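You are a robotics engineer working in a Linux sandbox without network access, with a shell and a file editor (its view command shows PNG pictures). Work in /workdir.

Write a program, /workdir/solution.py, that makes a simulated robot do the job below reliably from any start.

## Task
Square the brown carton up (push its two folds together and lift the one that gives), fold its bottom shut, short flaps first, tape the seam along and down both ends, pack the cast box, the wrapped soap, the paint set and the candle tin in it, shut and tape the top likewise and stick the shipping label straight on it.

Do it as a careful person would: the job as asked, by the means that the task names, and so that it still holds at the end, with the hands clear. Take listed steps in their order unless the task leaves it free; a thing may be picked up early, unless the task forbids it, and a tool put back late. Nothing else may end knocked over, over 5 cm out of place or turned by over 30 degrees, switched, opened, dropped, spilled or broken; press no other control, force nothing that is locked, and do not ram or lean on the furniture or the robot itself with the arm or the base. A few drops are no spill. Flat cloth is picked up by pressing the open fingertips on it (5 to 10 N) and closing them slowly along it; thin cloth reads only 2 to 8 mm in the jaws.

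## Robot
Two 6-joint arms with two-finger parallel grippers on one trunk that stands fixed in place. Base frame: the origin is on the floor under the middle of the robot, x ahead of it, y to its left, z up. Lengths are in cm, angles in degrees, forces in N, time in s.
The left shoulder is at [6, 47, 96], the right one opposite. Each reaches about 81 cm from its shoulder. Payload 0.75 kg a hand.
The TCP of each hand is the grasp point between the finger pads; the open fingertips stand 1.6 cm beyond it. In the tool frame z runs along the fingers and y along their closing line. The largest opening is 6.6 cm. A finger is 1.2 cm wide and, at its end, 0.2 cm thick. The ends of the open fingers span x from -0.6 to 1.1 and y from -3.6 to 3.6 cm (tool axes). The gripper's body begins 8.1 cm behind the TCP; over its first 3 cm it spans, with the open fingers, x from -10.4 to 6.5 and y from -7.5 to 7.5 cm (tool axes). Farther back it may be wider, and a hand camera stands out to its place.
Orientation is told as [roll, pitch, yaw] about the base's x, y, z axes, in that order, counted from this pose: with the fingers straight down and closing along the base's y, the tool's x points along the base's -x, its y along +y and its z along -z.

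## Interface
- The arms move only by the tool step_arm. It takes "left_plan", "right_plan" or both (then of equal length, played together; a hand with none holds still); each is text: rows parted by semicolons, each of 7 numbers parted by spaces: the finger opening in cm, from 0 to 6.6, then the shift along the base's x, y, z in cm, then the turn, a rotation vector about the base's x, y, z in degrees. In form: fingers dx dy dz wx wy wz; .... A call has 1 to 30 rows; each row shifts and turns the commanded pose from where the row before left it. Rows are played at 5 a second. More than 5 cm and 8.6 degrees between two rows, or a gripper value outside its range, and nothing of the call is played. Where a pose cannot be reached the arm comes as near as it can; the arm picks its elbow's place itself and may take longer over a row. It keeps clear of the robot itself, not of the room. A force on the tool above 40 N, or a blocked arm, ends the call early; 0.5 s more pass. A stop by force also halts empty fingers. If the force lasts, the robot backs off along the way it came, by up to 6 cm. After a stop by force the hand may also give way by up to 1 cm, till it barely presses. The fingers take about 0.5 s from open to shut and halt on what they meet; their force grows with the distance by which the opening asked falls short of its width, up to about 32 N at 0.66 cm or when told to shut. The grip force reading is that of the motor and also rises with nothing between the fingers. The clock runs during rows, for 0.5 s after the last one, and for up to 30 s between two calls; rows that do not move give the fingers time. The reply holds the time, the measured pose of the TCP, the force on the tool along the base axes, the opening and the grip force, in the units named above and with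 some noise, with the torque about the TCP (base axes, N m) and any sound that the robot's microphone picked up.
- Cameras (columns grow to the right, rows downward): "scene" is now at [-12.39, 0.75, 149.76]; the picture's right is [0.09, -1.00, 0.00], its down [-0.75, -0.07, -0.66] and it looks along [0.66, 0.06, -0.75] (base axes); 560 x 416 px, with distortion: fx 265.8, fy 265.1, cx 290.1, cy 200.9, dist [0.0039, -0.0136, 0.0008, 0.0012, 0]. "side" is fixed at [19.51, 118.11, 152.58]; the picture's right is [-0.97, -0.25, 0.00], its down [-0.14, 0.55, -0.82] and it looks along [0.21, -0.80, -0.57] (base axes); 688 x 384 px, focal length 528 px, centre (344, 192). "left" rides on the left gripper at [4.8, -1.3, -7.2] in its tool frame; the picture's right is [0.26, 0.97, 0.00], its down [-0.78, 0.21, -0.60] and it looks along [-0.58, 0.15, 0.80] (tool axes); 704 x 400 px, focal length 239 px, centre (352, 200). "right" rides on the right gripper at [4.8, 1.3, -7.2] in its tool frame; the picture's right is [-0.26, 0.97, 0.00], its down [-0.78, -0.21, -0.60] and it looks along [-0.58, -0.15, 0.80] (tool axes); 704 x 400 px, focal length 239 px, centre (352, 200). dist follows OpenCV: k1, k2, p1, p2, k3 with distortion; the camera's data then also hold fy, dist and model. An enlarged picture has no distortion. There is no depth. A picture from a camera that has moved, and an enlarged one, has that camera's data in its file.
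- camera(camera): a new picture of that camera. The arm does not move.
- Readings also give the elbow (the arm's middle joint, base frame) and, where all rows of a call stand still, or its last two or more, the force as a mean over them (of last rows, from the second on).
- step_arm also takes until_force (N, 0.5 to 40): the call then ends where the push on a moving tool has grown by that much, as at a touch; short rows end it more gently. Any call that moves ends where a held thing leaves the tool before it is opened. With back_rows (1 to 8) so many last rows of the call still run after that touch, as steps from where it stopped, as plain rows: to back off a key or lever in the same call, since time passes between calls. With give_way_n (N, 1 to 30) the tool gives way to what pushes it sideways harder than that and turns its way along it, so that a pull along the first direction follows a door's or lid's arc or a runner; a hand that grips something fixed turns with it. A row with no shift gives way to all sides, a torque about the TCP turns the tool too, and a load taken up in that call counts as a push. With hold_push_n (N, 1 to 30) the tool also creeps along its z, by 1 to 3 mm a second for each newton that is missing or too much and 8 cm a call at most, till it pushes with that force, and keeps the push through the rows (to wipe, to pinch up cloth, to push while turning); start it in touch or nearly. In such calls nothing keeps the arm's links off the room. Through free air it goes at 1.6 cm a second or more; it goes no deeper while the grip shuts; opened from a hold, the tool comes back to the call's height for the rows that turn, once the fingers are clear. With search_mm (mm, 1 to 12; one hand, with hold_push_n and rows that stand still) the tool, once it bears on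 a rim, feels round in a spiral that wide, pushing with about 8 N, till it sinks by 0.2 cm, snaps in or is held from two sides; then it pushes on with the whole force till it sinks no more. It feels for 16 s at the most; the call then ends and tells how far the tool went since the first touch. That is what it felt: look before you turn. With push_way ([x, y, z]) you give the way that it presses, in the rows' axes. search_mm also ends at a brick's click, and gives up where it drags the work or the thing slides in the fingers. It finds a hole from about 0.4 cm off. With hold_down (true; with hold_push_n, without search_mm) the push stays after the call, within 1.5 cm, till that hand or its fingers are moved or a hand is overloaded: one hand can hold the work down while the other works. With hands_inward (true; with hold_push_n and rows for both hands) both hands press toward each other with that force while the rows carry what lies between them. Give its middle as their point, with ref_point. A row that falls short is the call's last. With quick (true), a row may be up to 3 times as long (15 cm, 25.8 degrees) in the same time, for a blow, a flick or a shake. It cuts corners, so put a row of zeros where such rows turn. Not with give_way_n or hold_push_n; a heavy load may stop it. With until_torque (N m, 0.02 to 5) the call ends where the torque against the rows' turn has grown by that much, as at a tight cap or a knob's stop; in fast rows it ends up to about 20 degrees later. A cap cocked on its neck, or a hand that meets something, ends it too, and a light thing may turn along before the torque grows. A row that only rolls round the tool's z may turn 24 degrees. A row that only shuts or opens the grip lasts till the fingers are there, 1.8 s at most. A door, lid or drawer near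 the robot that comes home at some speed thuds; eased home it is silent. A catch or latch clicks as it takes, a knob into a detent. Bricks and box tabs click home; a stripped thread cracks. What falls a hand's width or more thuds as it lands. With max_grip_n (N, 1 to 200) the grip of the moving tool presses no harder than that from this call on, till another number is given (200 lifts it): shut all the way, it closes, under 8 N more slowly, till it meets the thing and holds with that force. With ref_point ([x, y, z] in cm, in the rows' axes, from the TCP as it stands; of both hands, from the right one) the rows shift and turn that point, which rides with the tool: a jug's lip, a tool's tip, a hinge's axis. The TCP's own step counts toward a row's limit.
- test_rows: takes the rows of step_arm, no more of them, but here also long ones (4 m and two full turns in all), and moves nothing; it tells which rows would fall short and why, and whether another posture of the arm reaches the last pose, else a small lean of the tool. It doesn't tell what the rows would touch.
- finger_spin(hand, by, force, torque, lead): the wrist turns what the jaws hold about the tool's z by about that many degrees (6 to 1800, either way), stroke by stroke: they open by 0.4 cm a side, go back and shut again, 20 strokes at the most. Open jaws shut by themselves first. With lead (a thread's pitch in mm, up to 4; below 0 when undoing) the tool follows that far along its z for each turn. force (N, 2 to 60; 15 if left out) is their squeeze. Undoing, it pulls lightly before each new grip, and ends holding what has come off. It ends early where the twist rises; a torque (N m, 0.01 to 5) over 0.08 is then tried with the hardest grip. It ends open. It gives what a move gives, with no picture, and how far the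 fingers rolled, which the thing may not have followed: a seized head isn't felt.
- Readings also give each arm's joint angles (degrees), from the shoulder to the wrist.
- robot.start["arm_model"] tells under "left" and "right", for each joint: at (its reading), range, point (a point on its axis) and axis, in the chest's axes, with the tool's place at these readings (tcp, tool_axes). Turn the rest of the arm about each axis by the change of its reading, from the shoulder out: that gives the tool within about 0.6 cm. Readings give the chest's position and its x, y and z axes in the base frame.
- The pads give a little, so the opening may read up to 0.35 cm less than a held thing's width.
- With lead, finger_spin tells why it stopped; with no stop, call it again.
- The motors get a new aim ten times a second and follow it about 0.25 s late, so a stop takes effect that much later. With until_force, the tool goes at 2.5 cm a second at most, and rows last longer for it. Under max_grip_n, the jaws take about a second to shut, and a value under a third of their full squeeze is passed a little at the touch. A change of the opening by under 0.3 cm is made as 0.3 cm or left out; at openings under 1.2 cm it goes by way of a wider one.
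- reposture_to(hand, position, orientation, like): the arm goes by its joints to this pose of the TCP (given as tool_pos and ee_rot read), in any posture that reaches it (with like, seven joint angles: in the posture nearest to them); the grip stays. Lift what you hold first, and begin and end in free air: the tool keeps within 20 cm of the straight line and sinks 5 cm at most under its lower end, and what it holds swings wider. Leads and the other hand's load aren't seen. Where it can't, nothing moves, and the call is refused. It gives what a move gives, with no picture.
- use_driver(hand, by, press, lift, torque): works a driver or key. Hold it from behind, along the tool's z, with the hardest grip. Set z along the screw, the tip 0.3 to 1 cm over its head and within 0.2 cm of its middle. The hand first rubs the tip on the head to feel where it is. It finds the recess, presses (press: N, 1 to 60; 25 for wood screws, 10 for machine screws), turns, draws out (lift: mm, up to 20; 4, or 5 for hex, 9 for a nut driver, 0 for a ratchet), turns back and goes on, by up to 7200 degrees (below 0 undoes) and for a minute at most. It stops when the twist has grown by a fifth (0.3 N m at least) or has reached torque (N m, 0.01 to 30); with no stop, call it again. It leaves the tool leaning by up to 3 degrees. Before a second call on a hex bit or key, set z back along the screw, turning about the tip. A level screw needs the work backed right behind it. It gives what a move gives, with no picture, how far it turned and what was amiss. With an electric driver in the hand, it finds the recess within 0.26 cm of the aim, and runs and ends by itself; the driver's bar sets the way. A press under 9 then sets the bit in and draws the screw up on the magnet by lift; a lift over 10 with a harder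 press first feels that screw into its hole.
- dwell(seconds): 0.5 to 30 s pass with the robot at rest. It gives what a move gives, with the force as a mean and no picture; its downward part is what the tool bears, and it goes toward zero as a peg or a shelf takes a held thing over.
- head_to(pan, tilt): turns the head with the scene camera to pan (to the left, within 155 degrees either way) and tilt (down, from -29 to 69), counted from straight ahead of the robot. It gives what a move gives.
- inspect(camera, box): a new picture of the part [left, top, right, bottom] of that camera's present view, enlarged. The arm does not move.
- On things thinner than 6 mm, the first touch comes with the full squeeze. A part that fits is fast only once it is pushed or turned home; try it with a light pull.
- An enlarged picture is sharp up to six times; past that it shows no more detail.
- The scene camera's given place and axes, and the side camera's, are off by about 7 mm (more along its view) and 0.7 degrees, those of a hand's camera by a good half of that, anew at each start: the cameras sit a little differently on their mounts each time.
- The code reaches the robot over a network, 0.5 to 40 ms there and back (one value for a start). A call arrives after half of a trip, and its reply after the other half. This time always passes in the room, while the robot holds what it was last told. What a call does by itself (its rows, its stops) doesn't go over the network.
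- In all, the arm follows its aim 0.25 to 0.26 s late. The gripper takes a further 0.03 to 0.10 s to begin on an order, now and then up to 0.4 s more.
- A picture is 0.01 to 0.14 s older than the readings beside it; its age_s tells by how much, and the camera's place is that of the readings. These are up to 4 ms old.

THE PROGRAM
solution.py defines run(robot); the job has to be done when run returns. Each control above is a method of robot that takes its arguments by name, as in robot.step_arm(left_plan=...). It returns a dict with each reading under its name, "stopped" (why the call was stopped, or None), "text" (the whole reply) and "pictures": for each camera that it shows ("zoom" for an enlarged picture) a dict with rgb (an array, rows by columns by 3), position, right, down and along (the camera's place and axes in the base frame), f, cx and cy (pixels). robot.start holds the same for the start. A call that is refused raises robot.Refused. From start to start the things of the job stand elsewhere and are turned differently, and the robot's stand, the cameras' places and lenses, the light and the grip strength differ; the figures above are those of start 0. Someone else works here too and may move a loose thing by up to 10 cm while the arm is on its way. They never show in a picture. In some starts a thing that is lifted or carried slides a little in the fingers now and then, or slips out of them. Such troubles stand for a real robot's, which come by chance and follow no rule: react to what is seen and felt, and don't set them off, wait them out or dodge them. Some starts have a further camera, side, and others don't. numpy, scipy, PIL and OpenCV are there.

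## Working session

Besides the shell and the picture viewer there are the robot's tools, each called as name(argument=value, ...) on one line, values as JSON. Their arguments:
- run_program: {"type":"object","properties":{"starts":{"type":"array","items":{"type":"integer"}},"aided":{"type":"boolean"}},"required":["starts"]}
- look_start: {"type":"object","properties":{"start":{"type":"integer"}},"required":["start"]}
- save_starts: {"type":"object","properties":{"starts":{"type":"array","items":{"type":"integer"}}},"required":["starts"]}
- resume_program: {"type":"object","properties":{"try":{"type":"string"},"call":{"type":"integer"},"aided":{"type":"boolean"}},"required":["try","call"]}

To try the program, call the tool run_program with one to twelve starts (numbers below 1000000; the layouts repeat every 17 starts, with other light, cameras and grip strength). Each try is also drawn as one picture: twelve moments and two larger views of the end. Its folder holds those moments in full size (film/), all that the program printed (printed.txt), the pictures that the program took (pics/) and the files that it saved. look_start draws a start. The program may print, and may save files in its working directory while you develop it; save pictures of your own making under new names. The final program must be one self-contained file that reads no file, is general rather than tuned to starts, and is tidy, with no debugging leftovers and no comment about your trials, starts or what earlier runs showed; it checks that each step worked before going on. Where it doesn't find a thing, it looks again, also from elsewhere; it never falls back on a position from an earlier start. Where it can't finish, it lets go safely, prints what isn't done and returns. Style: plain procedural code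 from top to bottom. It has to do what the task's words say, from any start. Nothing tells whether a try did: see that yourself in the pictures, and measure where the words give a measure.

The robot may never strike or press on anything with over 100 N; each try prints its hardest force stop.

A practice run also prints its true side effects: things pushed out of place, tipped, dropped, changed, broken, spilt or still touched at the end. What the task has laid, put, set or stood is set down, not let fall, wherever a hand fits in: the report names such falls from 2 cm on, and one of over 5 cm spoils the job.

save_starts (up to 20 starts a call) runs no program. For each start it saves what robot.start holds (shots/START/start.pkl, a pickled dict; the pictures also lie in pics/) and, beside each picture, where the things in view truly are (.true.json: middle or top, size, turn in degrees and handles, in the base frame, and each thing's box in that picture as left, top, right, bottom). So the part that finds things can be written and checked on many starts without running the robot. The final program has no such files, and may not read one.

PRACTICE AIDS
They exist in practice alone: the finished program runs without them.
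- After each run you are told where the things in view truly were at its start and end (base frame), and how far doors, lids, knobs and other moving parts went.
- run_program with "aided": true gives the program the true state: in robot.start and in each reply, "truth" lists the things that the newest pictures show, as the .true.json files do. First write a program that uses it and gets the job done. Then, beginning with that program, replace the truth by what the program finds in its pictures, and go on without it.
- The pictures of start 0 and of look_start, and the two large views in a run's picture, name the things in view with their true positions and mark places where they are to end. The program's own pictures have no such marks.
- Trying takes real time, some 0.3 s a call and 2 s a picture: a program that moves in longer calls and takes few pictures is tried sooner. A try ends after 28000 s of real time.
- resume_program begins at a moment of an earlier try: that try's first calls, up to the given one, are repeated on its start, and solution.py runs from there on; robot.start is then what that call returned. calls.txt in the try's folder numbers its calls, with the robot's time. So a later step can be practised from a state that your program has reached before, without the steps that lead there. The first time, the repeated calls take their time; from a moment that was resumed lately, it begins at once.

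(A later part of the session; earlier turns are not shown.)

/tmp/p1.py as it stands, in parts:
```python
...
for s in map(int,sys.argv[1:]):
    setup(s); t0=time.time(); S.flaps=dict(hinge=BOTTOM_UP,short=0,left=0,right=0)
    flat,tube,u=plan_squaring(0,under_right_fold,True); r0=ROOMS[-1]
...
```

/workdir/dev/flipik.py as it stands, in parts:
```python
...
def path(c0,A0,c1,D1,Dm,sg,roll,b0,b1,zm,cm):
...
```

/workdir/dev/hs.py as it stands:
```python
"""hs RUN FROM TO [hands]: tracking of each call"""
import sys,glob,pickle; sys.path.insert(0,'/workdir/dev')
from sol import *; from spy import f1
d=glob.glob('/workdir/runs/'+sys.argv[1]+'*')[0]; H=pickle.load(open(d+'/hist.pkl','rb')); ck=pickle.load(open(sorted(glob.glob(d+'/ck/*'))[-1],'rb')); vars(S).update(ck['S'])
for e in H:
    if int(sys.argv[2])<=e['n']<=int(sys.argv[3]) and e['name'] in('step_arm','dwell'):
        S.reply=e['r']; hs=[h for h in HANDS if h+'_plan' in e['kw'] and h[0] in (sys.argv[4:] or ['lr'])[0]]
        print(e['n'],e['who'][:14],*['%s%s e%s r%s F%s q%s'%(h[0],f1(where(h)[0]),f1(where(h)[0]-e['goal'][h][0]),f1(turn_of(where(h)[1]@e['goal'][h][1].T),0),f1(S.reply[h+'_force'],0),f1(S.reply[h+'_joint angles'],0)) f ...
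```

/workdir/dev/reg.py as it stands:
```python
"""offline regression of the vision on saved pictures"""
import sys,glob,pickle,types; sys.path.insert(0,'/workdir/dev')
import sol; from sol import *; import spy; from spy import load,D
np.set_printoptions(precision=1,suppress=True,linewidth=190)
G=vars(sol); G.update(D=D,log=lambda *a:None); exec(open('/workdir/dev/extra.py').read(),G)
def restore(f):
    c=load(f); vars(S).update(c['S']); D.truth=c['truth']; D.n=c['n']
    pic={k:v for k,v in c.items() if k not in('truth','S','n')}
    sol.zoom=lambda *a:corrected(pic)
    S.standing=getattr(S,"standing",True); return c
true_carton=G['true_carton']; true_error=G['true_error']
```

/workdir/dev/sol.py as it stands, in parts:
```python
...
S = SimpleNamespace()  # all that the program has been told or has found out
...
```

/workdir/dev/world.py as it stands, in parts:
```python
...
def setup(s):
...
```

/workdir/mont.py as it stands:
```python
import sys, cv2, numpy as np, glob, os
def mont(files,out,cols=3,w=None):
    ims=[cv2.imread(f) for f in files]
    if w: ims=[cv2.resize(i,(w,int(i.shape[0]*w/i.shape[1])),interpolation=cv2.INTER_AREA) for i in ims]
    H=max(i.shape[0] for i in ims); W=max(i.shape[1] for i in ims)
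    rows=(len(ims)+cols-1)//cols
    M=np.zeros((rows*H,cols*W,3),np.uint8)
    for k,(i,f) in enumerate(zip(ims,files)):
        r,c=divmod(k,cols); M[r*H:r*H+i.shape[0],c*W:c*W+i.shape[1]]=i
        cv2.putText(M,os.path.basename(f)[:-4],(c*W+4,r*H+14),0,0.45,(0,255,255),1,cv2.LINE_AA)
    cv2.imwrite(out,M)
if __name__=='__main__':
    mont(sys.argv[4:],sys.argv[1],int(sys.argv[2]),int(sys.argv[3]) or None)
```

```bash
cd /workdir; grep -h "stood\|aloft" runs/088_*/log.txt | cut -c1-200; python3 dev/hs.py 088_start265 72 84 | cut -c1-250; ls runs/088_start265/my | head -30 | tr '\n' ' '
```

```text
 91 aloft l e(0.3,-0.3,-0.8) F(7,-9,2) w0.3 r e(0.8,0.2,-0.7) F(8,5,1) w0.3 lbf=4 lw=90 rw=90 | (26.9,-9.8,87.3) -70 69
 92 stood l e(0.2,-0.3,-0.1) F(-9,11,-3) w0.3 r e(0.5,0.1,-0.2) F(-11,-10,-1) w0.3 lw=90 rw=90 | (29.1,-8.5,86.5) -70 88
 72 aloft l e(0.1,-0.3,-0.9) F(8,-10,4) w0.3 r e(0.3,0.1,-0.4) F(-4,-7,-3) w0.3 lbf=4 rbf=4 ltf=6 lw=91 rw=91 | (21.2,-8.7,87.3) -90 69
 73 stood l e(0.0,-0.2,-0.1) F(-10,13,-4) w0.3 r e(-0.1,0.1,-0.3) F(-8,-6,3) w0.3 rbf=4 ltf=6 lw=93 rw=93 | (23.9,-7.5,86.8) -92 90
 71 aloft l e(0.6,-0.3,-0.3) F(-8,9,-4) w0.3 r e(0.5,0.0,-0.3) F(-1,-2,1) w0.3 lw=91 rw=91 | (24.8,-0.2,88.7) -90 77
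 72 stood l e(0.2,-0.3,-0.6) F(-11,10,-2) w0.3 r e(0.4,-0.0,-0.5) F(-10,-10,-3) w0.3 lw=91 rw=91 | (27.4,-0.3,86.4) -90 88
 63 aloft l e(0.3,-0.2,-1.1) F(6,-9,2) w0.3 r e(0.5,0.2,-0.3) F(-6,-6,-4) w0.3 lbf=4 lw=87 rw=87 | (25.4,-6.5,87.3) -80 69
 64 stood l e(0.1,-0.2,-0.4) F(-9,10,-3) w0.3 r e(0.3,0.2,-0.3) F(-8,-8,-1) w0.3 lbf=3 lw=88 rw=88 | (28.6,-5.2,86.4) -78 90
 71 aloft l e(0.4,-0.1,-0.8) F(9,-10,3) w0.3 r e(0.1,0.3,-0.5) F(-7,-8,-4) w0.3 lbf=3 lw=89 rw=89 | (25.4,-0.7,87.8) -91 77
 72 stood l e(0.2,-0.2,-0.3) F(-11,11,-3) w0.3 r e(-0.1,0.3,-0.1) F(-10,-10,1) w0.3 rbf=3 lw=90 rw=90 | (26.6,0.1,86.6) -91 90
 63 aloft l e(0.4,-0.0,-1.0) F(9,-9,4) w0.3 r e(0.2,0.4,-0.3) F(-6,-7,-4) w0.3 lbf=4 lw=87 rw=87 | (23.2,-3.5,87.9) -90 78
 64 stood l e(0.2,-0.1,-0.2) F(-10,12,-2) w0.3 r e(-0.1,0.3,-0.3) F(-8,-8,-0) w0.3 rbf=3 lw=87 rw=87 | (24.6,-2.8,86.4) -88 90
 64 aloft l e(0.3,-0.3,-0.7) F(3,-3,2) w0.3 r e(0.5,0.2,-0.4) F(-6,-9,-5) w0.3 lbf=3 lw=89 rw=89 | (24.0,-4.5,88.4) -81 77
 65 stood l e(0.2,-0.2,-0.4) F(-8,9,-3) w0.3 r e(0.0,0.2,-0.4) F(-9,-10,-2) w0.3 lbf=3 lw=90 rw=90 | (26.1,-4.0,86.4) -81 88
 73 aloft l e(0.0,0.0,0.0) F(-2,7,-1) w0.3 r e(0.0,0.0,0.0) F(-4,-7,-3) w0.3 lbf=4 lw=90 rw=90 | (32.2,-15.6,83.8) -84 42
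 75 stood l e(-0.5,-0.4,1.8) F(-9,10,11) w0.3 r e(0.3,0.2,0.3) F(-5,-5,6) w0.3 rbf=7 ltf=8 lw=88 rw=88 | (24.8,-10.8,88.3) -78 93
 79 stood l e(0.1,-0.1,2.3) F(-7,8,14) w0.3 r e(0.7,0.1,1.2) F(-2,-5,14) w0.3 lbf=-6 rbf=8 lw=92 rw=92 | (29.0,-10.8,86.4) -78 77
 83 stood l e(-0.8,-0.4,1.6) F(-11,9,9) w0.3 r e(-0.1,0.4,1.4) F(-12,-8,17) w0.4 rbf=7 lw=90 rw=90 | (33.8,-9.5,83.8) -79 55
 63 aloft l e(0.5,-0.1,-0.2) F(-7,8,-3) w0.3 r e(0.3,0.3,-1.0) F(8,9,1) w0.3 rbf=3 lw=90 rw=90 | (24.9,0.9,88.2) -89 77
 64 stood l e(0.1,-0.2,-0.3) F(-10,9,-3) w0.3 r e(0.1,0.1,-0.4) F(-10,-10,-4) w0.3 lw=89 rw=89 | (26.6,0.1,86.4) -89 88
 63 aloft l e(0.4,-0.2,-1.0) F(8,-10,2) w0.3 r e(0.6,0.3,-0.4) F(2,-0,2) w0.3 lbf=5 lw=88 rw=88 | (25.7,-10.3,88.0) -69 77
 64 stood l e(0.1,-0.2,-0.2) F(-10,10,-3) w0.3 r e(0.3,0.2,-0.5) F(-9,-8,-2) w0.3 lw=89 rw=89 | (27.1,-9.5,86.4) -68 90
 75 aloft l e(0.5,-0.5,-1.0) F(8,-10,3) w0.3 r e(0.2,0.0,-0.5) F(-7,-8,-4) w0.3 lbf=5 lw=88 rw=88 | (24.2,-7.0,88.0) -81 78
 76 stood l e(0.4,-0.3,-0.3) F(-10,12,-4) w0.3 r e(-0.1,0.1,-0.6) F(-11,-9,-3) w0.3 lw=89 rw=89 | (26.2,-6.0,86.4) -79 90
 89 aloft l e(0.4,-0.2,-0.1) F(2,-1,1) w0.3 r e(0.5,0.2,-0.4) F(-6,-8,-4) w0.3 lbf=3 lw=91 rw=91 | (25.0,-6.1,88.5) -82 76
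 90 stood l e(0.2,-0.3,-0.3) F(-9,11,-2) w0.3 r e(0.3,0.1,-0.7) F(-9,-10,-2) w0.3 lbf=3 lw=91 rw=91 | (27.1,-5.6,86.4) -81 89
72 jaws<tip_up l(23.9,-6.5,85.0) e(0.1,0.3,-0.3) r(0,0,0) F(-1,-1,2) q(90,53,0,61,-59,82,116) r(25.7,-28.9,85.1) e(0.1,-0.0,-0.2) r(-0,1,-0) F(0,-0,2) q(84,4,0,159,-86,54,157) lw=90 rw=90 | (35.5,-16.5,74.2) -85 0
73 tip_up<stand_o l(30.2,-5.2,98.5) e(6.7,-3.4,-2.9) r(3,-21,-1) F(-2,7,-1) q(71,54,0,17,-20,106,76) r(32.4,-26.8,99.0) e(5.3,-3.1,-2.4) r(2,-19,-4) F(-4,-7,-3) q(44,-12,0,115,-9,63,40) lbf=4 lw=90 rw=90 | (32.2,-15.6,83.8) -84 42
74 tip_up<stand_o l(22.7,-0.8,99.4) e(0.2,0.0,-0.2) r(0,0,1) F(-5,12,-6) q(67,33,0,52,6,97,82) r(26.5,-22.4,99.7) e(0.1,0.3,0.0) r(0,1,-0) F(-4,-6,2) q(47,-2,0,102,6,83,35) rbf=4 lw=91 rw=91 | (18.8,-12.4,85.7) -79 69
75 tip_up<stand_o l(33.9,0.8,98.7) e(-0.5,-0.4,1.8) r(-2,-0,0) F(-9,10,11) q(55,43,0,36,6,103,70) r(38.4,-20.4,97.2) e(0.3,0.2,0.3) r(0,0,-0) F(-5,-5,6) q(37,17,0,81,6,85,26) rbf=7 ltf=8 lw=88 rw=88 | (24.8,-10.8,88.3) -78 93
76 lift<tip_up l(34.5,1.1,99.8) e(0.2,-0.1,-0.2) r(-0,0,-0) F(-5,8,-3) q(55,51,0,19,6,114,70) r(38.5,-20.5,99.5) e(0.3,0.1,-0.5) r(-0,1,-0) F(-1,-3,-4) q(37,17,0,77,6,90,26) rbf=4 lw=89 rw=89 | (25.1,-11.0,90.1) -79 94
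77 tip_up<stand_o l(22.5,-0.8,100.8) e(0.8,0.2,0.1) r(0,-0,1) F(9,-9,8) q(68,33,0,49,5,100,83) r(25.7,-22.6,100.5) e(0.1,0.2,-0.2) r(-1,1,0) F(6,2,4) q(48,-4,0,102,6,85,35) rbf=4 lw=94 rw=94 | (17.6,-12.6,87.3) -81 72
78 tip_up<stand_o l(23.3,-0.7,99.5) e(0.1,0.0,-0.1) r(0,-0,1) F(-5,13,-6) q(67,33,0,52,5,97,81) r(27.3,-22.3,99.4) e(0.2,0.3,-0.1) r(-0,1,-1) F(-4,-5,-3) q(46,-1,0,101,6,83,34) rbf=4 lw=90 rw=90 | (22.4,-11.5,84.8) -79 57
79 tip_up<stand_o l(34.4,1.2,99.2) e(0.1,-0.1,2.3) r(-3,-1,1) F(-7,8,14) q(55,42,0,36,6,102,70) r(38.9,-20.5,98.2) e(0.7,0.1,1.2) r(1,-1,-1) F(-2,-5,14) q(37,16,0,80,6,85,25) lbf=-6 rbf=8 lw=92 rw=92 | (29.0,-10.8,86.4) -78 77
80 lift<tip_up l(34.6,1.3,99.8) e(0.3,0.1,-0.2) r(-0,0,0) F(-6,11,-3) q(55,49,0,22,6,112,70) r(38.6,-20.5,100.1) e(0.4,0.1,0.2) r(1,0,-0) F(-3,-4,-2) q(37,16,0,76,6,90,26) lw=90 rw=90 | (28.7,-10.5,87.7) -80 78
81 tip_up<stand_o l(19.4,-1.2,99.8) e(0.6,0.3,0.0) r(0,-0,1) F(7,-10,6) q(71,31,0,55,5,96,86) r(22.6,-23.1,99.6) e(0.1,0.2,-0.2) r(-1,1,-0) F(3,2,2) q(52,-8,0,108,6,83,39) lw=93 rw=93 | (17.6,-12.4,85.5) -81 59
82 tip_up<stand_o l(20.1,-1.2,99.4) e(0.2,0.1,-0.1) r(0,-0,1) F(-3,12,-4) q(70,31,0,55,5,96,85) r(24.0,-22.8,99.3) e(0.2,0.3,-0.1) r(0,1,-0) F(-4,-5,-3) q(50,-6,0,107,7,82,38) kbf=-4 rbf=3 lw=92 rw=92 | (22.2,-11.6,84.3) -80 48
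83 tip_up<stand_o l(33.5,0.8,98.6) e(-0.8,-0.4,1.6) r(-2,-0,-0) F(-11,9,9) q(56,42,0,37,6,102,70) r(38.0,-20.2,98.3) e(-0.1,0.4,1.4) r(2,-0,-1) F(-12,-8,17) q(38,16,0,81,6,85,26) rbf=7 lw=90 rw=90 | (33.8,-9.5,83.8) -79 55
84 lift<tip_up l(34.4,1.3,99.8) e(0.1,0.0,-0.2) r(-0,0,-0) F(-7,10,-4) q(55,49,0,22,6,112,70) r(38.5,-20.5,100.1) e(0.4,0.1,0.2) r(1,-0,-1) F(-4,-4,-4) q(37,16,0,76,6,90,26) lw=90 rw=90 | (34.4,-9.5,85.3) -80 56
002_s_aim_head-begin.pkl 002_s_aim_head-begin.png 004_z_calibrate-drive.pkl 004_z_calibrate-drive.png 005_z_calibrate-drive.pkl 005_z_calibrate-drive.png 007_z_calibrate-drive.pkl 007_z_calibrate-drive.png 008_z_calibrate-drive.pkl 008_z_calibrate-drive.png 010_z_calibrate-drive.pkl 010_z_calibrate-drive.png 011_z_calibrate-drive.pkl 011_z_calibrate-drive.png 013_z_calibrate-drive.pkl 013_z_calibrate-drive.png 014_z_calibrate-drive.pkl 014_z_calibrate-drive.png 016_z_calibrate-drive.pkl 016_z_calibrate-drive.png 017_z_calibrate-drive.pkl 017_z_calibrate-drive.png 019_z_calibrate-drive.pkl 019_z_calibrate-drive.png 020_z_calibrate-drive.pkl 020_z_calibrate-drive.png 022_z_calibrate-drive.pkl 022_z_calibrate-drive.png 023_z_calibrate-drive.pkl 023_z_calibrate-drive.png 
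```

```bash
cd /workdir; python3 mont.py v/a.png 2 800 runs/088_start265/my/029*.png runs/088_start265/my/030*.png runs/088_start265/my/068*.png runs/088_start265/my/090*.png
```

```text
(no output)
```

View /workdir/v/a.png

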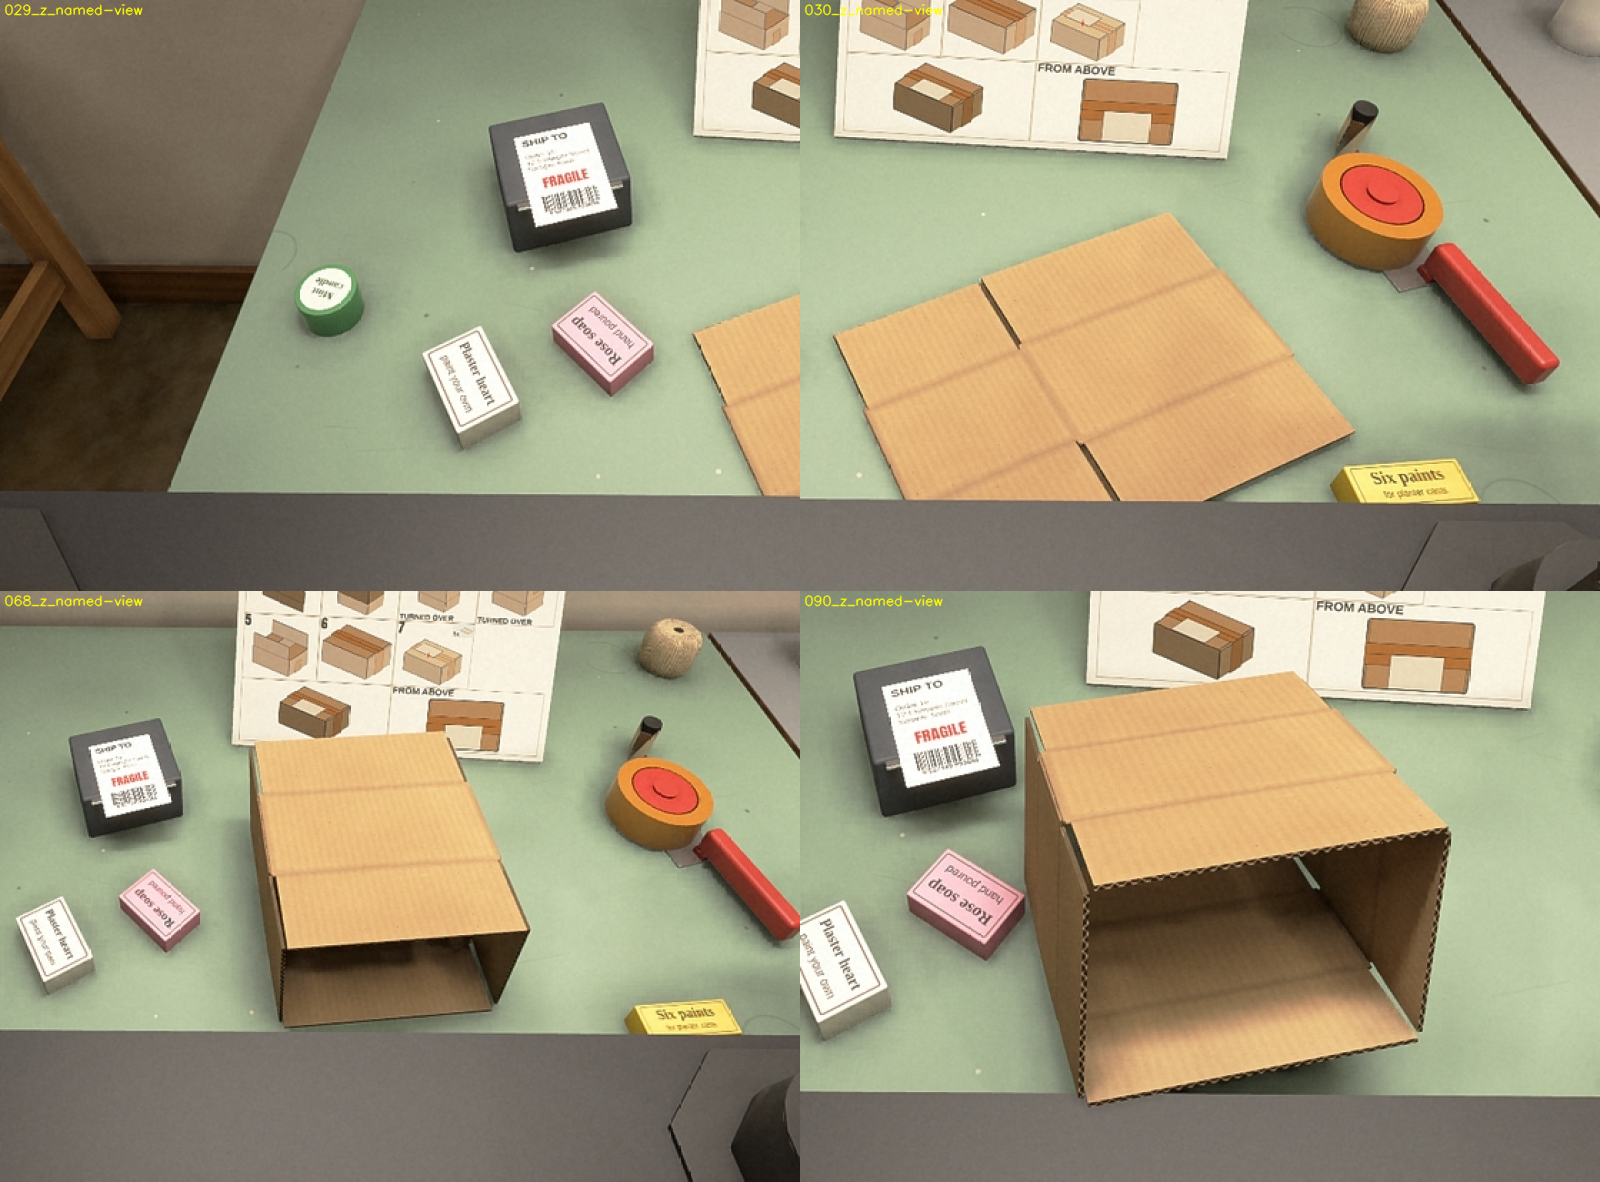

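```bash
cd /workdir; cat dev/src/85_pack.py; sed 's/setup(s);/setup(s); print({n:S.places[n].round(0).tolist() for n in S.places}); [forget(n) for n in GOODS if n in S.places and n!="paint set"];/' /tmp/p1.py > /tmp/p1b.py; python3 /tmp/p1b.py 10 0 3 15 2
```

```text
# ---------------------------------------------------------------- turning the carton over
DIAGONAL = 34.6  # degrees between the carton's length and the line through two opposite corners
GRIP_BEFORE, GRIP_AFTER, ALOFT = 84.3, 81.1, 96.0  # heights of that line
SHELL = sheet(22.6, 15.7, (TABLE - GRIP_BEFORE, 0, GRIP_AFTER - TABLE))


def rolled_axes(place, rolled):
    return rz(place[2]) @ turn(rolled * rz(-DIAGONAL)[:, 0])


def at_corners(place, z, dip, rolled=0, squeeze=1.2):
    """Open hands astride two opposite upright edges, the carton rolled about the line between them."""
    axes, inset = rolled_axes(place, rolled), 0.707 * (OPEN / 2 + squeeze)
    return {h: (spot(place, 0, 0, z) + axes @ (s * (11.3 - inset), -s * (7.85 - inset), 0),
                axes @ lean(45 + 90 * s, min(dip, 52.5 + 7.5 * s))) for h, s in SIDE.items()}


def lifting(middle, count):
    return [at_corners(S.carton + (middle - S.carton) * t, 87.5 + (ALOFT - 87.5) * t**0.6, 60 - 45 * t**3)
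            for t in np.linspace(0, 1, count + 1)]


def rolling(middle, count):
    return [at_corners(middle, ALOFT, 15 * cos_sin(rolled)[0], rolled) for rolled in np.linspace(0, 180, count + 1)[1:]]


def lowering(middle, end, dip, count):
    return [at_corners(middle + (end - middle) * min(1, 2 * t), ALOFT + (GRIP_AFTER + 1.6 - ALOFT) * t,
                       -15 - (dip - 15) * min(1, 2 * t), 180) for t in np.linspace(0, 1, count + 1)[1:]]


def upright_place(end):
    return end + (0, 0, 180 - 2 * DIAGONAL)


def plan_turning():
    def room_aloft(middle, least):
        swept = np.vstack([SHELL @ rolled_axes((0, 0, 0), rolled).T for rolled in range(0, 181, 30)]) + ALOFT * UP
        return least_of(least, lambda: slack(rolling(middle, 9)[::-1] + lifting(middle, 4)[1:], least),
                        lambda: floor_room(swept, [middle]))

    def room_below(option, least):
        end, dip = option
        leaving = at_corners(end, GRIP_AFTER + 8, -dip, 180, -3)
        return least_of(least, lambda: end[0] - S.table_x[0] - 10, lambda: floor_room(STANDING, [upright_place(end)]),
                        lambda: slack(lowering(middle, end, dip, 4)[::-1] + [leaving], least),
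                        lambda: slack([pinching(upright_place(end))]))

    middle = choose(places_near(np.array([38, -6, 120]), range(100, 141, 10)), room_aloft)[0]
    return middle, *choose([(cost + 0.01 * abs(dip - 48), (end, dip)) for cost, end in places_near(middle, range(90, 141, 10))
                            for dip in (36, 48, 60)], room_below)[0]


def roll_over():
    """Squeeze the carton between two corners and roll it over in the air."""
    S.width.update(left=OPEN, right=OPEN)
    come_to_carton(lambda place: at_corners(place, GRIP_BEFORE + 9, 60, squeeze=-3.5))
    S.flaps["hinge"] = UPRIGHT
    middle, end, dip = plan_turning()
    move(**at_corners(S.carton, GRIP_BEFORE, 60, squeeze=-2), cm=1.6)
    press(**at_corners(S.carton, GRIP_BEFORE, 60), cm=0.5)
    st('in')  #dev
    press(**per_hand(lifting(middle, 10)), cm=1.5)
    st('up')  #dev
    press(**per_hand(rolling(middle, 24)), cm=1.5, degrees=6)
    st('180')  #dev
    press(**per_hand(lowering(middle, end, dip, 10)), cm=1.2, degrees=4)
    press(**at_corners(end, GRIP_AFTER + 0.5, -dip, 180, 0.9), cm=0.3)
    st('down')  #dev
    press(**at_corners(end, GRIP_AFTER - 0.2, -dip, 180, -2), cm=0.5)
    move(**at_corners(end, GRIP_AFTER + 12, -dip, 180, -5))
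    note_carton(upright_place(end), short=0, left=0, right=0)


def turn_over():
    for _ in range(3):
        roll_over()
        see_carton()
        if np.mean(tape_seen(BOTTOM_UP)) < 0.6:
            return
        note_carton(hinge=BOTTOM_UP, short=95, left=90, right=90)
    raise Trouble("the carton does not turn over")


# ---------------------------------------------------------------- packing
# The hand, where a thing goes (u, v, height of its underside) and the hand's dip. All stay clear of the short flaps' swing.
BERTHS = {"lower": ("left", 2.5, 2.5, 74.6, 76), "upper": ("left", 1.1, 2.5, 77.4, 76),
          "candle tin": ("left", 2.0, -4.3, 74.6, 90), "paint set": ("right", -3.7, 0.6, 74.6, 88)}
PACKING_HEADINGS = range(150, 201, 10)
GRIP_DEPTH = 1.6
SPRUNG_BACK = [{"left": angle} for angle in (-61, -30, 0)]
SPREAD_FLAP = grid(np.linspace(-11, 11, 9), (-14,), (UPRIGHT - 3.5,))


def spreading(place, angle):
    c, s = cos_sin(angle)
    return spot(place, 0, 5.5 * s - HALF_WIDTH, UPRIGHT + 0.35 + 5.5 * c), lean(place[2] + 90, 60)


def into_carton(place, name):
    """The way of a hand over a long flap, down the middle of the carton and aside to a thing's place."""
    h, u, v, base, dip = S.berths[name]
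    z = base + GOODS[name][2] - GRIP_DEPTH
    way = [(0, -20, 95), (0, -9, 93.2), (0, -3, 89.5), (0, -0.5, 87)] if h == "left" else [(0, 14, 95), (0, 0.8, 94.5), (0, 0.5, 88)]
    way += [(u / 2, -2 if name == "candle tin" else 0, 84), (u, v, max(z, 76.5) + 3.3)]
    return [(spot(place, *point), lean(place[2] + 90, dip, 180)) for point in way + [(u, v, z)]]


def jaw_width(name):
    return min(OPEN, GOODS[name][1] + 2.4)


def holds_on(name, place):
    """The best holds on a thing on the table, each with its hand's points and its room."""
    h, *_, dip = S.berths[name]
    point, holds = spot(place, 0, 0, TABLE + GOODS[name][2] - GRIP_DEPTH), []
    others = [block for key, block in S.blocks.items() if key not in ("table", "carton") and key[0] != name]
    for heading, slant, tilt in grid(range(0, 360, 30) if name == "candle tin" else (place[2], place[2] + 180),
                                     (0, -12, 14), range(-30, 31, 6)):
        pose = point, rz(heading) @ rx(tilt) @ lean(0, dip + slant, 180)
        points = hand_points(pose, jaw_width(name))
        room = min(reach(h, pose) / 4, reach(h, shifted(pose, 9 * UP)) / 4, clearance(points, others) + 0.5, 2)
        if points[16:, 0].min() > 17:
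            holds.append((pose, points, room - 0.02 * abs(slant) - 0.05 * abs(tilt)))
    holds.sort(key=lambda hold: -hold[2])
    return list(islice((hold for hold in holds if hold[1][16:, 0].min() > 20 or clear_of_trunk(h, hold[0])), 8))


def best_hold(holds, place):
    """The best of some holds with the carton at a place, and its room."""
    block = carton_block(place)
    return max(((pose, min(room, clearance(points, [block]))) for pose, points, room in holds), key=lambda pair: pair[1])


def picking_room(name):
    holds = holds_on(name, S.places[name])
    holds = [(pose, points, room + 2 - holds[0][2]) for pose, points, room in holds]
    return lambda place, least: best_hold(holds, place)[1]


def stowing_room(name):
    return lambda place, least: slack([{S.berths[name][0]: pose} for pose in into_carton(place, name)], least, left=5.5)


def spreading_room(place, least):
    return least_of(least, lambda: slack([{"left": spreading(place, angle)} for angle in (40, -120)], least, left=0),
                    lambda: floor_room(SPREAD_FLAP, [place]) + 1)


def first_and_later(first, *later):
    """The room for the next piece of work; it counts for more where the carton can stay for the later ones."""
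    def room_of(place, least):
        room = first(place, least)
        if min(room, 2) > max(least, 1.3):
            room = min(room, max(1.3, least_of(1.3, *[lambda f=f: f(place, 1.3) for f in later])))
        return room

    return room_of


def spread_left_flap():
    """Bend the left flap outward, while the right hand holds the carton, to make room for the hands."""
    S.width["left"] = 0
    travel(left=shifted(spreading(S.carton, 40), 8 * UP))
    move(left=spreading(S.carton, 40))
    press(left=[spreading(S.carton, angle) for angle in range(30, -121, -10)], cm=0.9)
    st('spread', 'left')  #dev
    press(left=[shifted(S.goal["left"], rz(S.carton[2]) @ way) for way in ((0, -4, 1.5), (0, -7, 9))], cm=1.2)
    note_carton(left=-61)


def pick_up(name):
    """Take a thing off the table; tells whether it had stayed in its place and is now held."""
    h, (length, width, height), before = S.berths[name][0], GOODS[name], S.places[name]
    S.width[h] = jaw_width(name)
    tip, axes = best_hold(holds_on(name, before), S.carton)[0]
    travel(**{h: (tip + 9 * UP, axes)})
    look_again(name)
    hold = spot(S.places[name], 0, 0, tip[2]), rz(wrap(S.places[name][2] - before[2], 180)) @ axes
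    if not moved(S.places[name], before):
        if arrive(**{h: backed(hold, GRIP_DEPTH + 1.5)}) and press(**{h: hold}, cm=0.5) and behind(h)[2] < 0.7:
            jaws(force=15, **{h: 0})
            st('holds', h)  #dev
            if -0.7 < opening(h) - width < 1 and lift(9, h) and opening(h) > width - 0.7:
                S.load[h] = [(placed(cuboid(length, width, TABLE, TABLE + height), S.places[name]) - hold[0]) @ hold[1]]
                S.taken_from[h] = hold, 9, width - 0.7
                forget(name)
                return True
        st('missed', h)  #dev
        jaws(**{h: jaw_width(name)})
        press(**{h: shifted(hold, 9 * UP)}, cm=2)
    see_carton(*SPRUNG_BACK)
    look_again(name)
    return False


def stow(name):
    """Set the held thing down in the carton; tells whether it stayed in the hand and the carton in its place."""
    h, width = S.berths[name][0], GOODS[name][1]
    come_to_carton(lambda place: {h: into_carton(place, name)[0]})
    way, before = into_carton(S.carton, name), S.carton
    held = opening(h) > width - 0.7
    if held:
        if move(**{h: way[1:-1]}, cm=1.8):
            press(**{h: shifted(way[-1], -0.2 * UP)}, cm=0.5)
        st('set', h)  #dev
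        held = opening(h) > width - 0.7
        jaws(**{h: min(OPEN, opening(h) + 1.1)})
        press(**{h: [shifted(S.goal[h], 2 * UP)] + way[-2::-1]}, cm=1.8)
    S.load[h] = []
    see_carton(*SPRUNG_BACK)
    return held and np.hypot(*(S.carton - before)[:2]) < 2.5


def pack_one(name, *later):
    """Pack a thing, again if it turns up outside; the carton is slid aside where it is in a hand's way."""
    picking, stowing = picking_room(name), stowing_room(name)
    if S.berths[name][0] == "left":
        if S.flaps["left"] > -45:
            shift_carton(place_for(spreading_room, PACKING_HEADINGS), spread_left_flap)
        bring_carton(first_and_later(picking, stowing, *later), PACKING_HEADINGS)
        held = pick_up(name)
        if held:
            bring_carton(first_and_later(stowing, *later), PACKING_HEADINGS)
    else:
        bring_carton(lambda place, least: min(picking(place, least), stowing(place, least)), PACKING_HEADINGS)
        held = pick_up(name)
    if held and not stow(name):
        S.taken.discard(name)
        if name in survey(LYING[name][0]):
            S.taken.add(name)
            S.doubts.append("the %s may not lie well in the carton" % name)


def pack():
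    """Pack the things, those near the carton first."""
    names = sorted(GOODS, key=lambda name: (name == "paint set", S.places[name][1]))
    S.berths = BERTHS | dict(zip([name for name in names if name not in BERTHS], (BERTHS["lower"], BERTHS["upper"])))
    note_carton(left=-61)
    rooms = [room(name) for name in names for room in (picking_room, stowing_room)]
    place = place_for(first_and_later(lambda p, least: min(spreading_room(p, least), max(rooms[0](p, least), 1)), *rooms), PACKING_HEADINGS)
    note_carton(left=0)
    shift_carton(place, spread_left_flap)
    for i, name in enumerate(names):
        for _ in range(6):
            if name in S.places:
                pack_one(name, *rooms[2 * i + 2:])
        if name in S.places:
            raise Trouble("I cannot pack the " + name)
    zoom(spot(S.carton, 0, 0, 82), 13); log(*['%s %s %.0f' % (n[:4], (np.array(D.truth[n]['centre']) - spot(true_carton(), 0, 0, 0)) @ rz(true_carton()[2]), D.truth[n]['tilt']) for n in S.taken if D.truth.get(n, {}).get('n') == D.n and true_carton() is not None])  #dev


{'feeder': [52.0, 11.0, 18.0], 'tape gun': [46.0, -57.0, 14.0], 'paint set': [22.0, -46.0, -85.0], 'candle tin': [38.0, 31.0, 73.0], 'wrapped soap': [35.0, 6.0, 45.0], 'cast box': [30.0, 17.0, -149.0]}
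10 sq [ 33.  -13.5  22. ] [32.3 -5.5  5. ] 1.2 stand [31.5 -6.  10. ] 112 1.5 deck 1.6 close [ 34.5  -6.  160. ] 2.0 way 2.3 t1
{'feeder': [65.0, 43.0, -12.0], 'tape gun': [61.0, -30.0, 49.0], 'paint set': [39.0, -26.0, -86.0], 'candle tin': [38.0, 44.0, -109.0], 'wrapped soap': [48.0, 33.0, -90.0], 'cast box': [40.0, 33.0, -108.0]}
0 sq [42.9 10.  12. ] [45.4 -1.7 12. ] 1.2 stand [41.  0.  0.] 96 0.2 deck 6.3 close [ 41.  -9. 160.] -0.3 way 1.7 t7
{'feeder': [43.0, 10.0, -36.0], 'tape gun': [45.0, -55.0, 34.0], 'paint set': [23.0, -33.0, -103.0], 'candle tin': [41.0, 28.0, -148.0], 'wrapped soap': [29.0, 11.0, -73.0], 'cast box': [31.0, 26.0, 46.0]}
3 sq [ 33.  -10.5  26. ] [ 37.9 -17.3   5. ] 0.4 stand [31.5 -7.5  0. ] 96 0.3 deck 0.9 close [ 34.5  -9.  160. ] 2.0 way 2.3 t19
{'feeder': [50.0, 13.0, 0.0], 'tape gun': [43.0, -54.0, 32.0], 'paint set': [24.0, -47.0, -88.0], 'candle tin': [36.0, 22.0, 41.0], 'wrapped soap': [38.0, 7.0, 151.0], 'cast box': [26.0, 8.0, -88.0]}
15 sq [ 35.5 -12.5   0. ] [ 35.5 -11.5   0. ] 1.0 stand [30.  0.  0.] 112 1.5 deck 1.6 close [ 36.  -6. 160.] 2.0 way 2.8 t4
{'feeder': [54.0, 21.0, -5.0], 'tape gun': [42.0, -39.0, 43.0], 'paint set': [23.0, -32.0, -76.0], 'candle tin': [47.0, 43.0, 169.0], 'wrapped soap': [29.0, 38.0, -9.0], 'cast box': [34.0, 26.0, 50.0]}
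2 sq [ 34.5   6.  -12. ] [33.9  3.1  5. ] 1.2 stand [31.5  1.5  0. ] 112 1.5 deck 2.9 close [ 34.5  -4.5 160. ] 2.0 way 2.5 t3
```

```bash
cd /workdir; cat /tmp/t2.py; python3 - <<'EOF'
import sys; sys.path.insert(0,'/workdir/dev')
from world import *
for s in range(17):
    setup(s); print(s,{n[:4]:S.places[n].round(0).tolist() for n in S.places}, S.table_x)
EOF
```

```text
import sys; sys.path.insert(0,'/workdir/dev')
from reg import *
import time
bad=0;n=0
for f in sorted(glob.glob('runs/0[78]*/my/029*named-view.png')):
    c=restore(f); S.taken=set(); S.places={}
    out=[]; G['log']=lambda *a:out.append(a); t0=time.time()
    m=survey(1); n+=1
    errs=[true_error(k,v) for k,v in S.places.items()]
    print(f[5:17],m,[float(o[3]) for o in out],'%.1f'%(time.time()-t0),*[e[4:] for e in errs])
0 {'feed': [65.0, 43.0, -12.0], 'tape': [61.0, -30.0, 49.0], 'pain': [39.0, -26.0, -86.0], 'cand': [38.0, 44.0, -109.0], 'wrap': [48.0, 33.0, -90.0], 'cast': [40.0, 33.0, -108.0]} (32, 76)
1 {'feed': [56.0, 17.0, 14.0], 'tape': [48.0, -49.0, 18.0], 'pain': [26.0, -44.0, -85.0], 'cand': [26.0, 33.0, 105.0], 'wrap': [37.0, 17.0, 11.0], 'cast': [27.0, 11.0, -88.0]} (18, 62)
2 {'feed': [54.0, 21.0, -5.0], 'tape': [42.0, -39.0, 43.0], 'pain': [23.0, -32.0, -76.0], 'cand': [47.0, 43.0, 169.0], 'wrap': [29.0, 38.0, -9.0], 'cast': [34.0, 26.0, 50.0]} (18, 62)
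3 {'feed': [43.0, 10.0, -36.0], 'tape': [45.0, -55.0, 34.0], 'pain': [23.0, -33.0, -103.0], 'cand': [41.0, 28.0, -148.0], 'wrap': [29.0, 11.0, -73.0], 'cast': [31.0, 26.0, 46.0]} (18, 63.2)
4 {'feed': [55.0, 25.0, -1.0], 'tape': [43.0, -31.0, 36.0], 'pain': [24.0, -25.0, -79.0], 'cand': [39.0, 37.0, 101.0], 'wrap': [36.0, 27.0, 7.0], 'cast': [24.0, 23.0, 106.0]} (18, 62)
5 {'feed': [50.0, 23.0, 0.0], 'tape': [43.0, -44.0, 32.0], 'pain': [24.0, -37.0, -88.0], 'cand': [30.0, 37.0, 179.0], 'wrap': [36.0, 26.0, 129.0], 'cast': [26.0, 18.0, -88.0]} (18, 62.400000000000006)
6 {'feed': [50.0, 23.0, 0.0], 'tape': [43.0, -44.0, 32.0], 'pain': [24.0, -37.0, -88.0], 'cand': [43.0, 36.0, -21.0], 'wrap': [28.0, 38.0, 164.0], 'cast': [31.0, 14.0, 31.0]} (18, 62)
7 {'feed': [54.0, 24.0, 28.0], 'tape': [53.0, -46.0, 14.0], 'pain': [29.0, -37.0, -65.0], 'cand': [28.0, 34.0, 0.0], 'wrap': [38.0, 22.0, 90.0], 'cast': [26.0, 20.0, -113.0]} (18, 64.5)
8 {'feed': [52.0, 20.0, -30.0], 'tape': [46.0, -42.0, 56.0], 'pain': [26.0, -42.0, -109.0], 'cand': [49.0, 38.0, 21.0], 'wrap': [28.0, 16.0, 50.0], 'cast': [26.0, 31.0, 5.0]} (18, 62)
9 {'feed': [55.0, 24.0, -28.0], 'tape': [45.0, -48.0, 37.0], 'pain': [24.0, -37.0, -84.0], 'cand': [29.0, 30.0, 69.0], 'wrap': [42.0, 17.0, 92.0], 'cast': [23.0, 18.0, -88.0]} (18, 63.900000000000006)
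10 {'feed': [52.0, 11.0, 18.0], 'tape': [46.0, -57.0, 14.0], 'pain': [22.0, -46.0, -85.0], 'cand': [38.0, 31.0, 73.0], 'wrap': [35.0, 6.0, 45.0], 'cast': [30.0, 17.0, -149.0]} (18, 58.599999999999994)
11 {'feed': [58.0, 30.0, 18.0], 'tape': [44.0, -38.0, 16.0], 'pain': [24.0, -31.0, -77.0], 'cand': [43.0, 34.0, 36.0], 'wrap': [36.0, 46.0, -97.0], 'cast': [26.0, 25.0, -113.0]} (18, 62)
12 {'feed': [40.0, 32.0, -1.0], 'tape': [50.0, -47.0, 17.0], 'pain': [27.0, -39.0, -92.0], 'cand': [54.0, 14.0, -126.0], 'wrap': [40.0, 15.0, -71.0], 'cast': [31.0, 17.0, 102.0]} (18, 62)
13 {'feed': [50.0, 23.0, 0.0], 'tape': [43.0, -44.0, 32.0], 'pain': [24.0, -37.0, -88.0], 'cand': [45.0, 34.0, -12.0], 'wrap': [34.0, 35.0, -89.0], 'cast': [30.0, 23.0, 5.0]} (18, 62.400000000000006)
14 {'feed': [55.0, 29.0, -13.0], 'tape': [44.0, -42.0, 28.0], 'pain': [23.0, -34.0, -77.0], 'cand': [26.0, 24.0, -77.0], 'wrap': [37.0, 18.0, -6.0], 'cast': [40.0, 28.0, 8.0]} (18, 63.5)
15 {'feed': [50.0, 13.0, 0.0], 'tape': [43.0, -54.0, 32.0], 'pain': [24.0, -47.0, -88.0], 'cand': [36.0, 22.0, 41.0], 'wrap': [38.0, 7.0, 151.0], 'cast': [26.0, 8.0, -88.0]} (18, 62.400000000000006)
16 {'feed': [52, 28, 0], 'tape': [48, -42, 30], 'pain': [26.0, -32.0, -53.0], 'cand': [40.0, 48.0, -37.0], 'wrap': [40.0, 26.0, -84.0], 'cast': [30.0, 23.0, 0.0]} (18, 62)
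```

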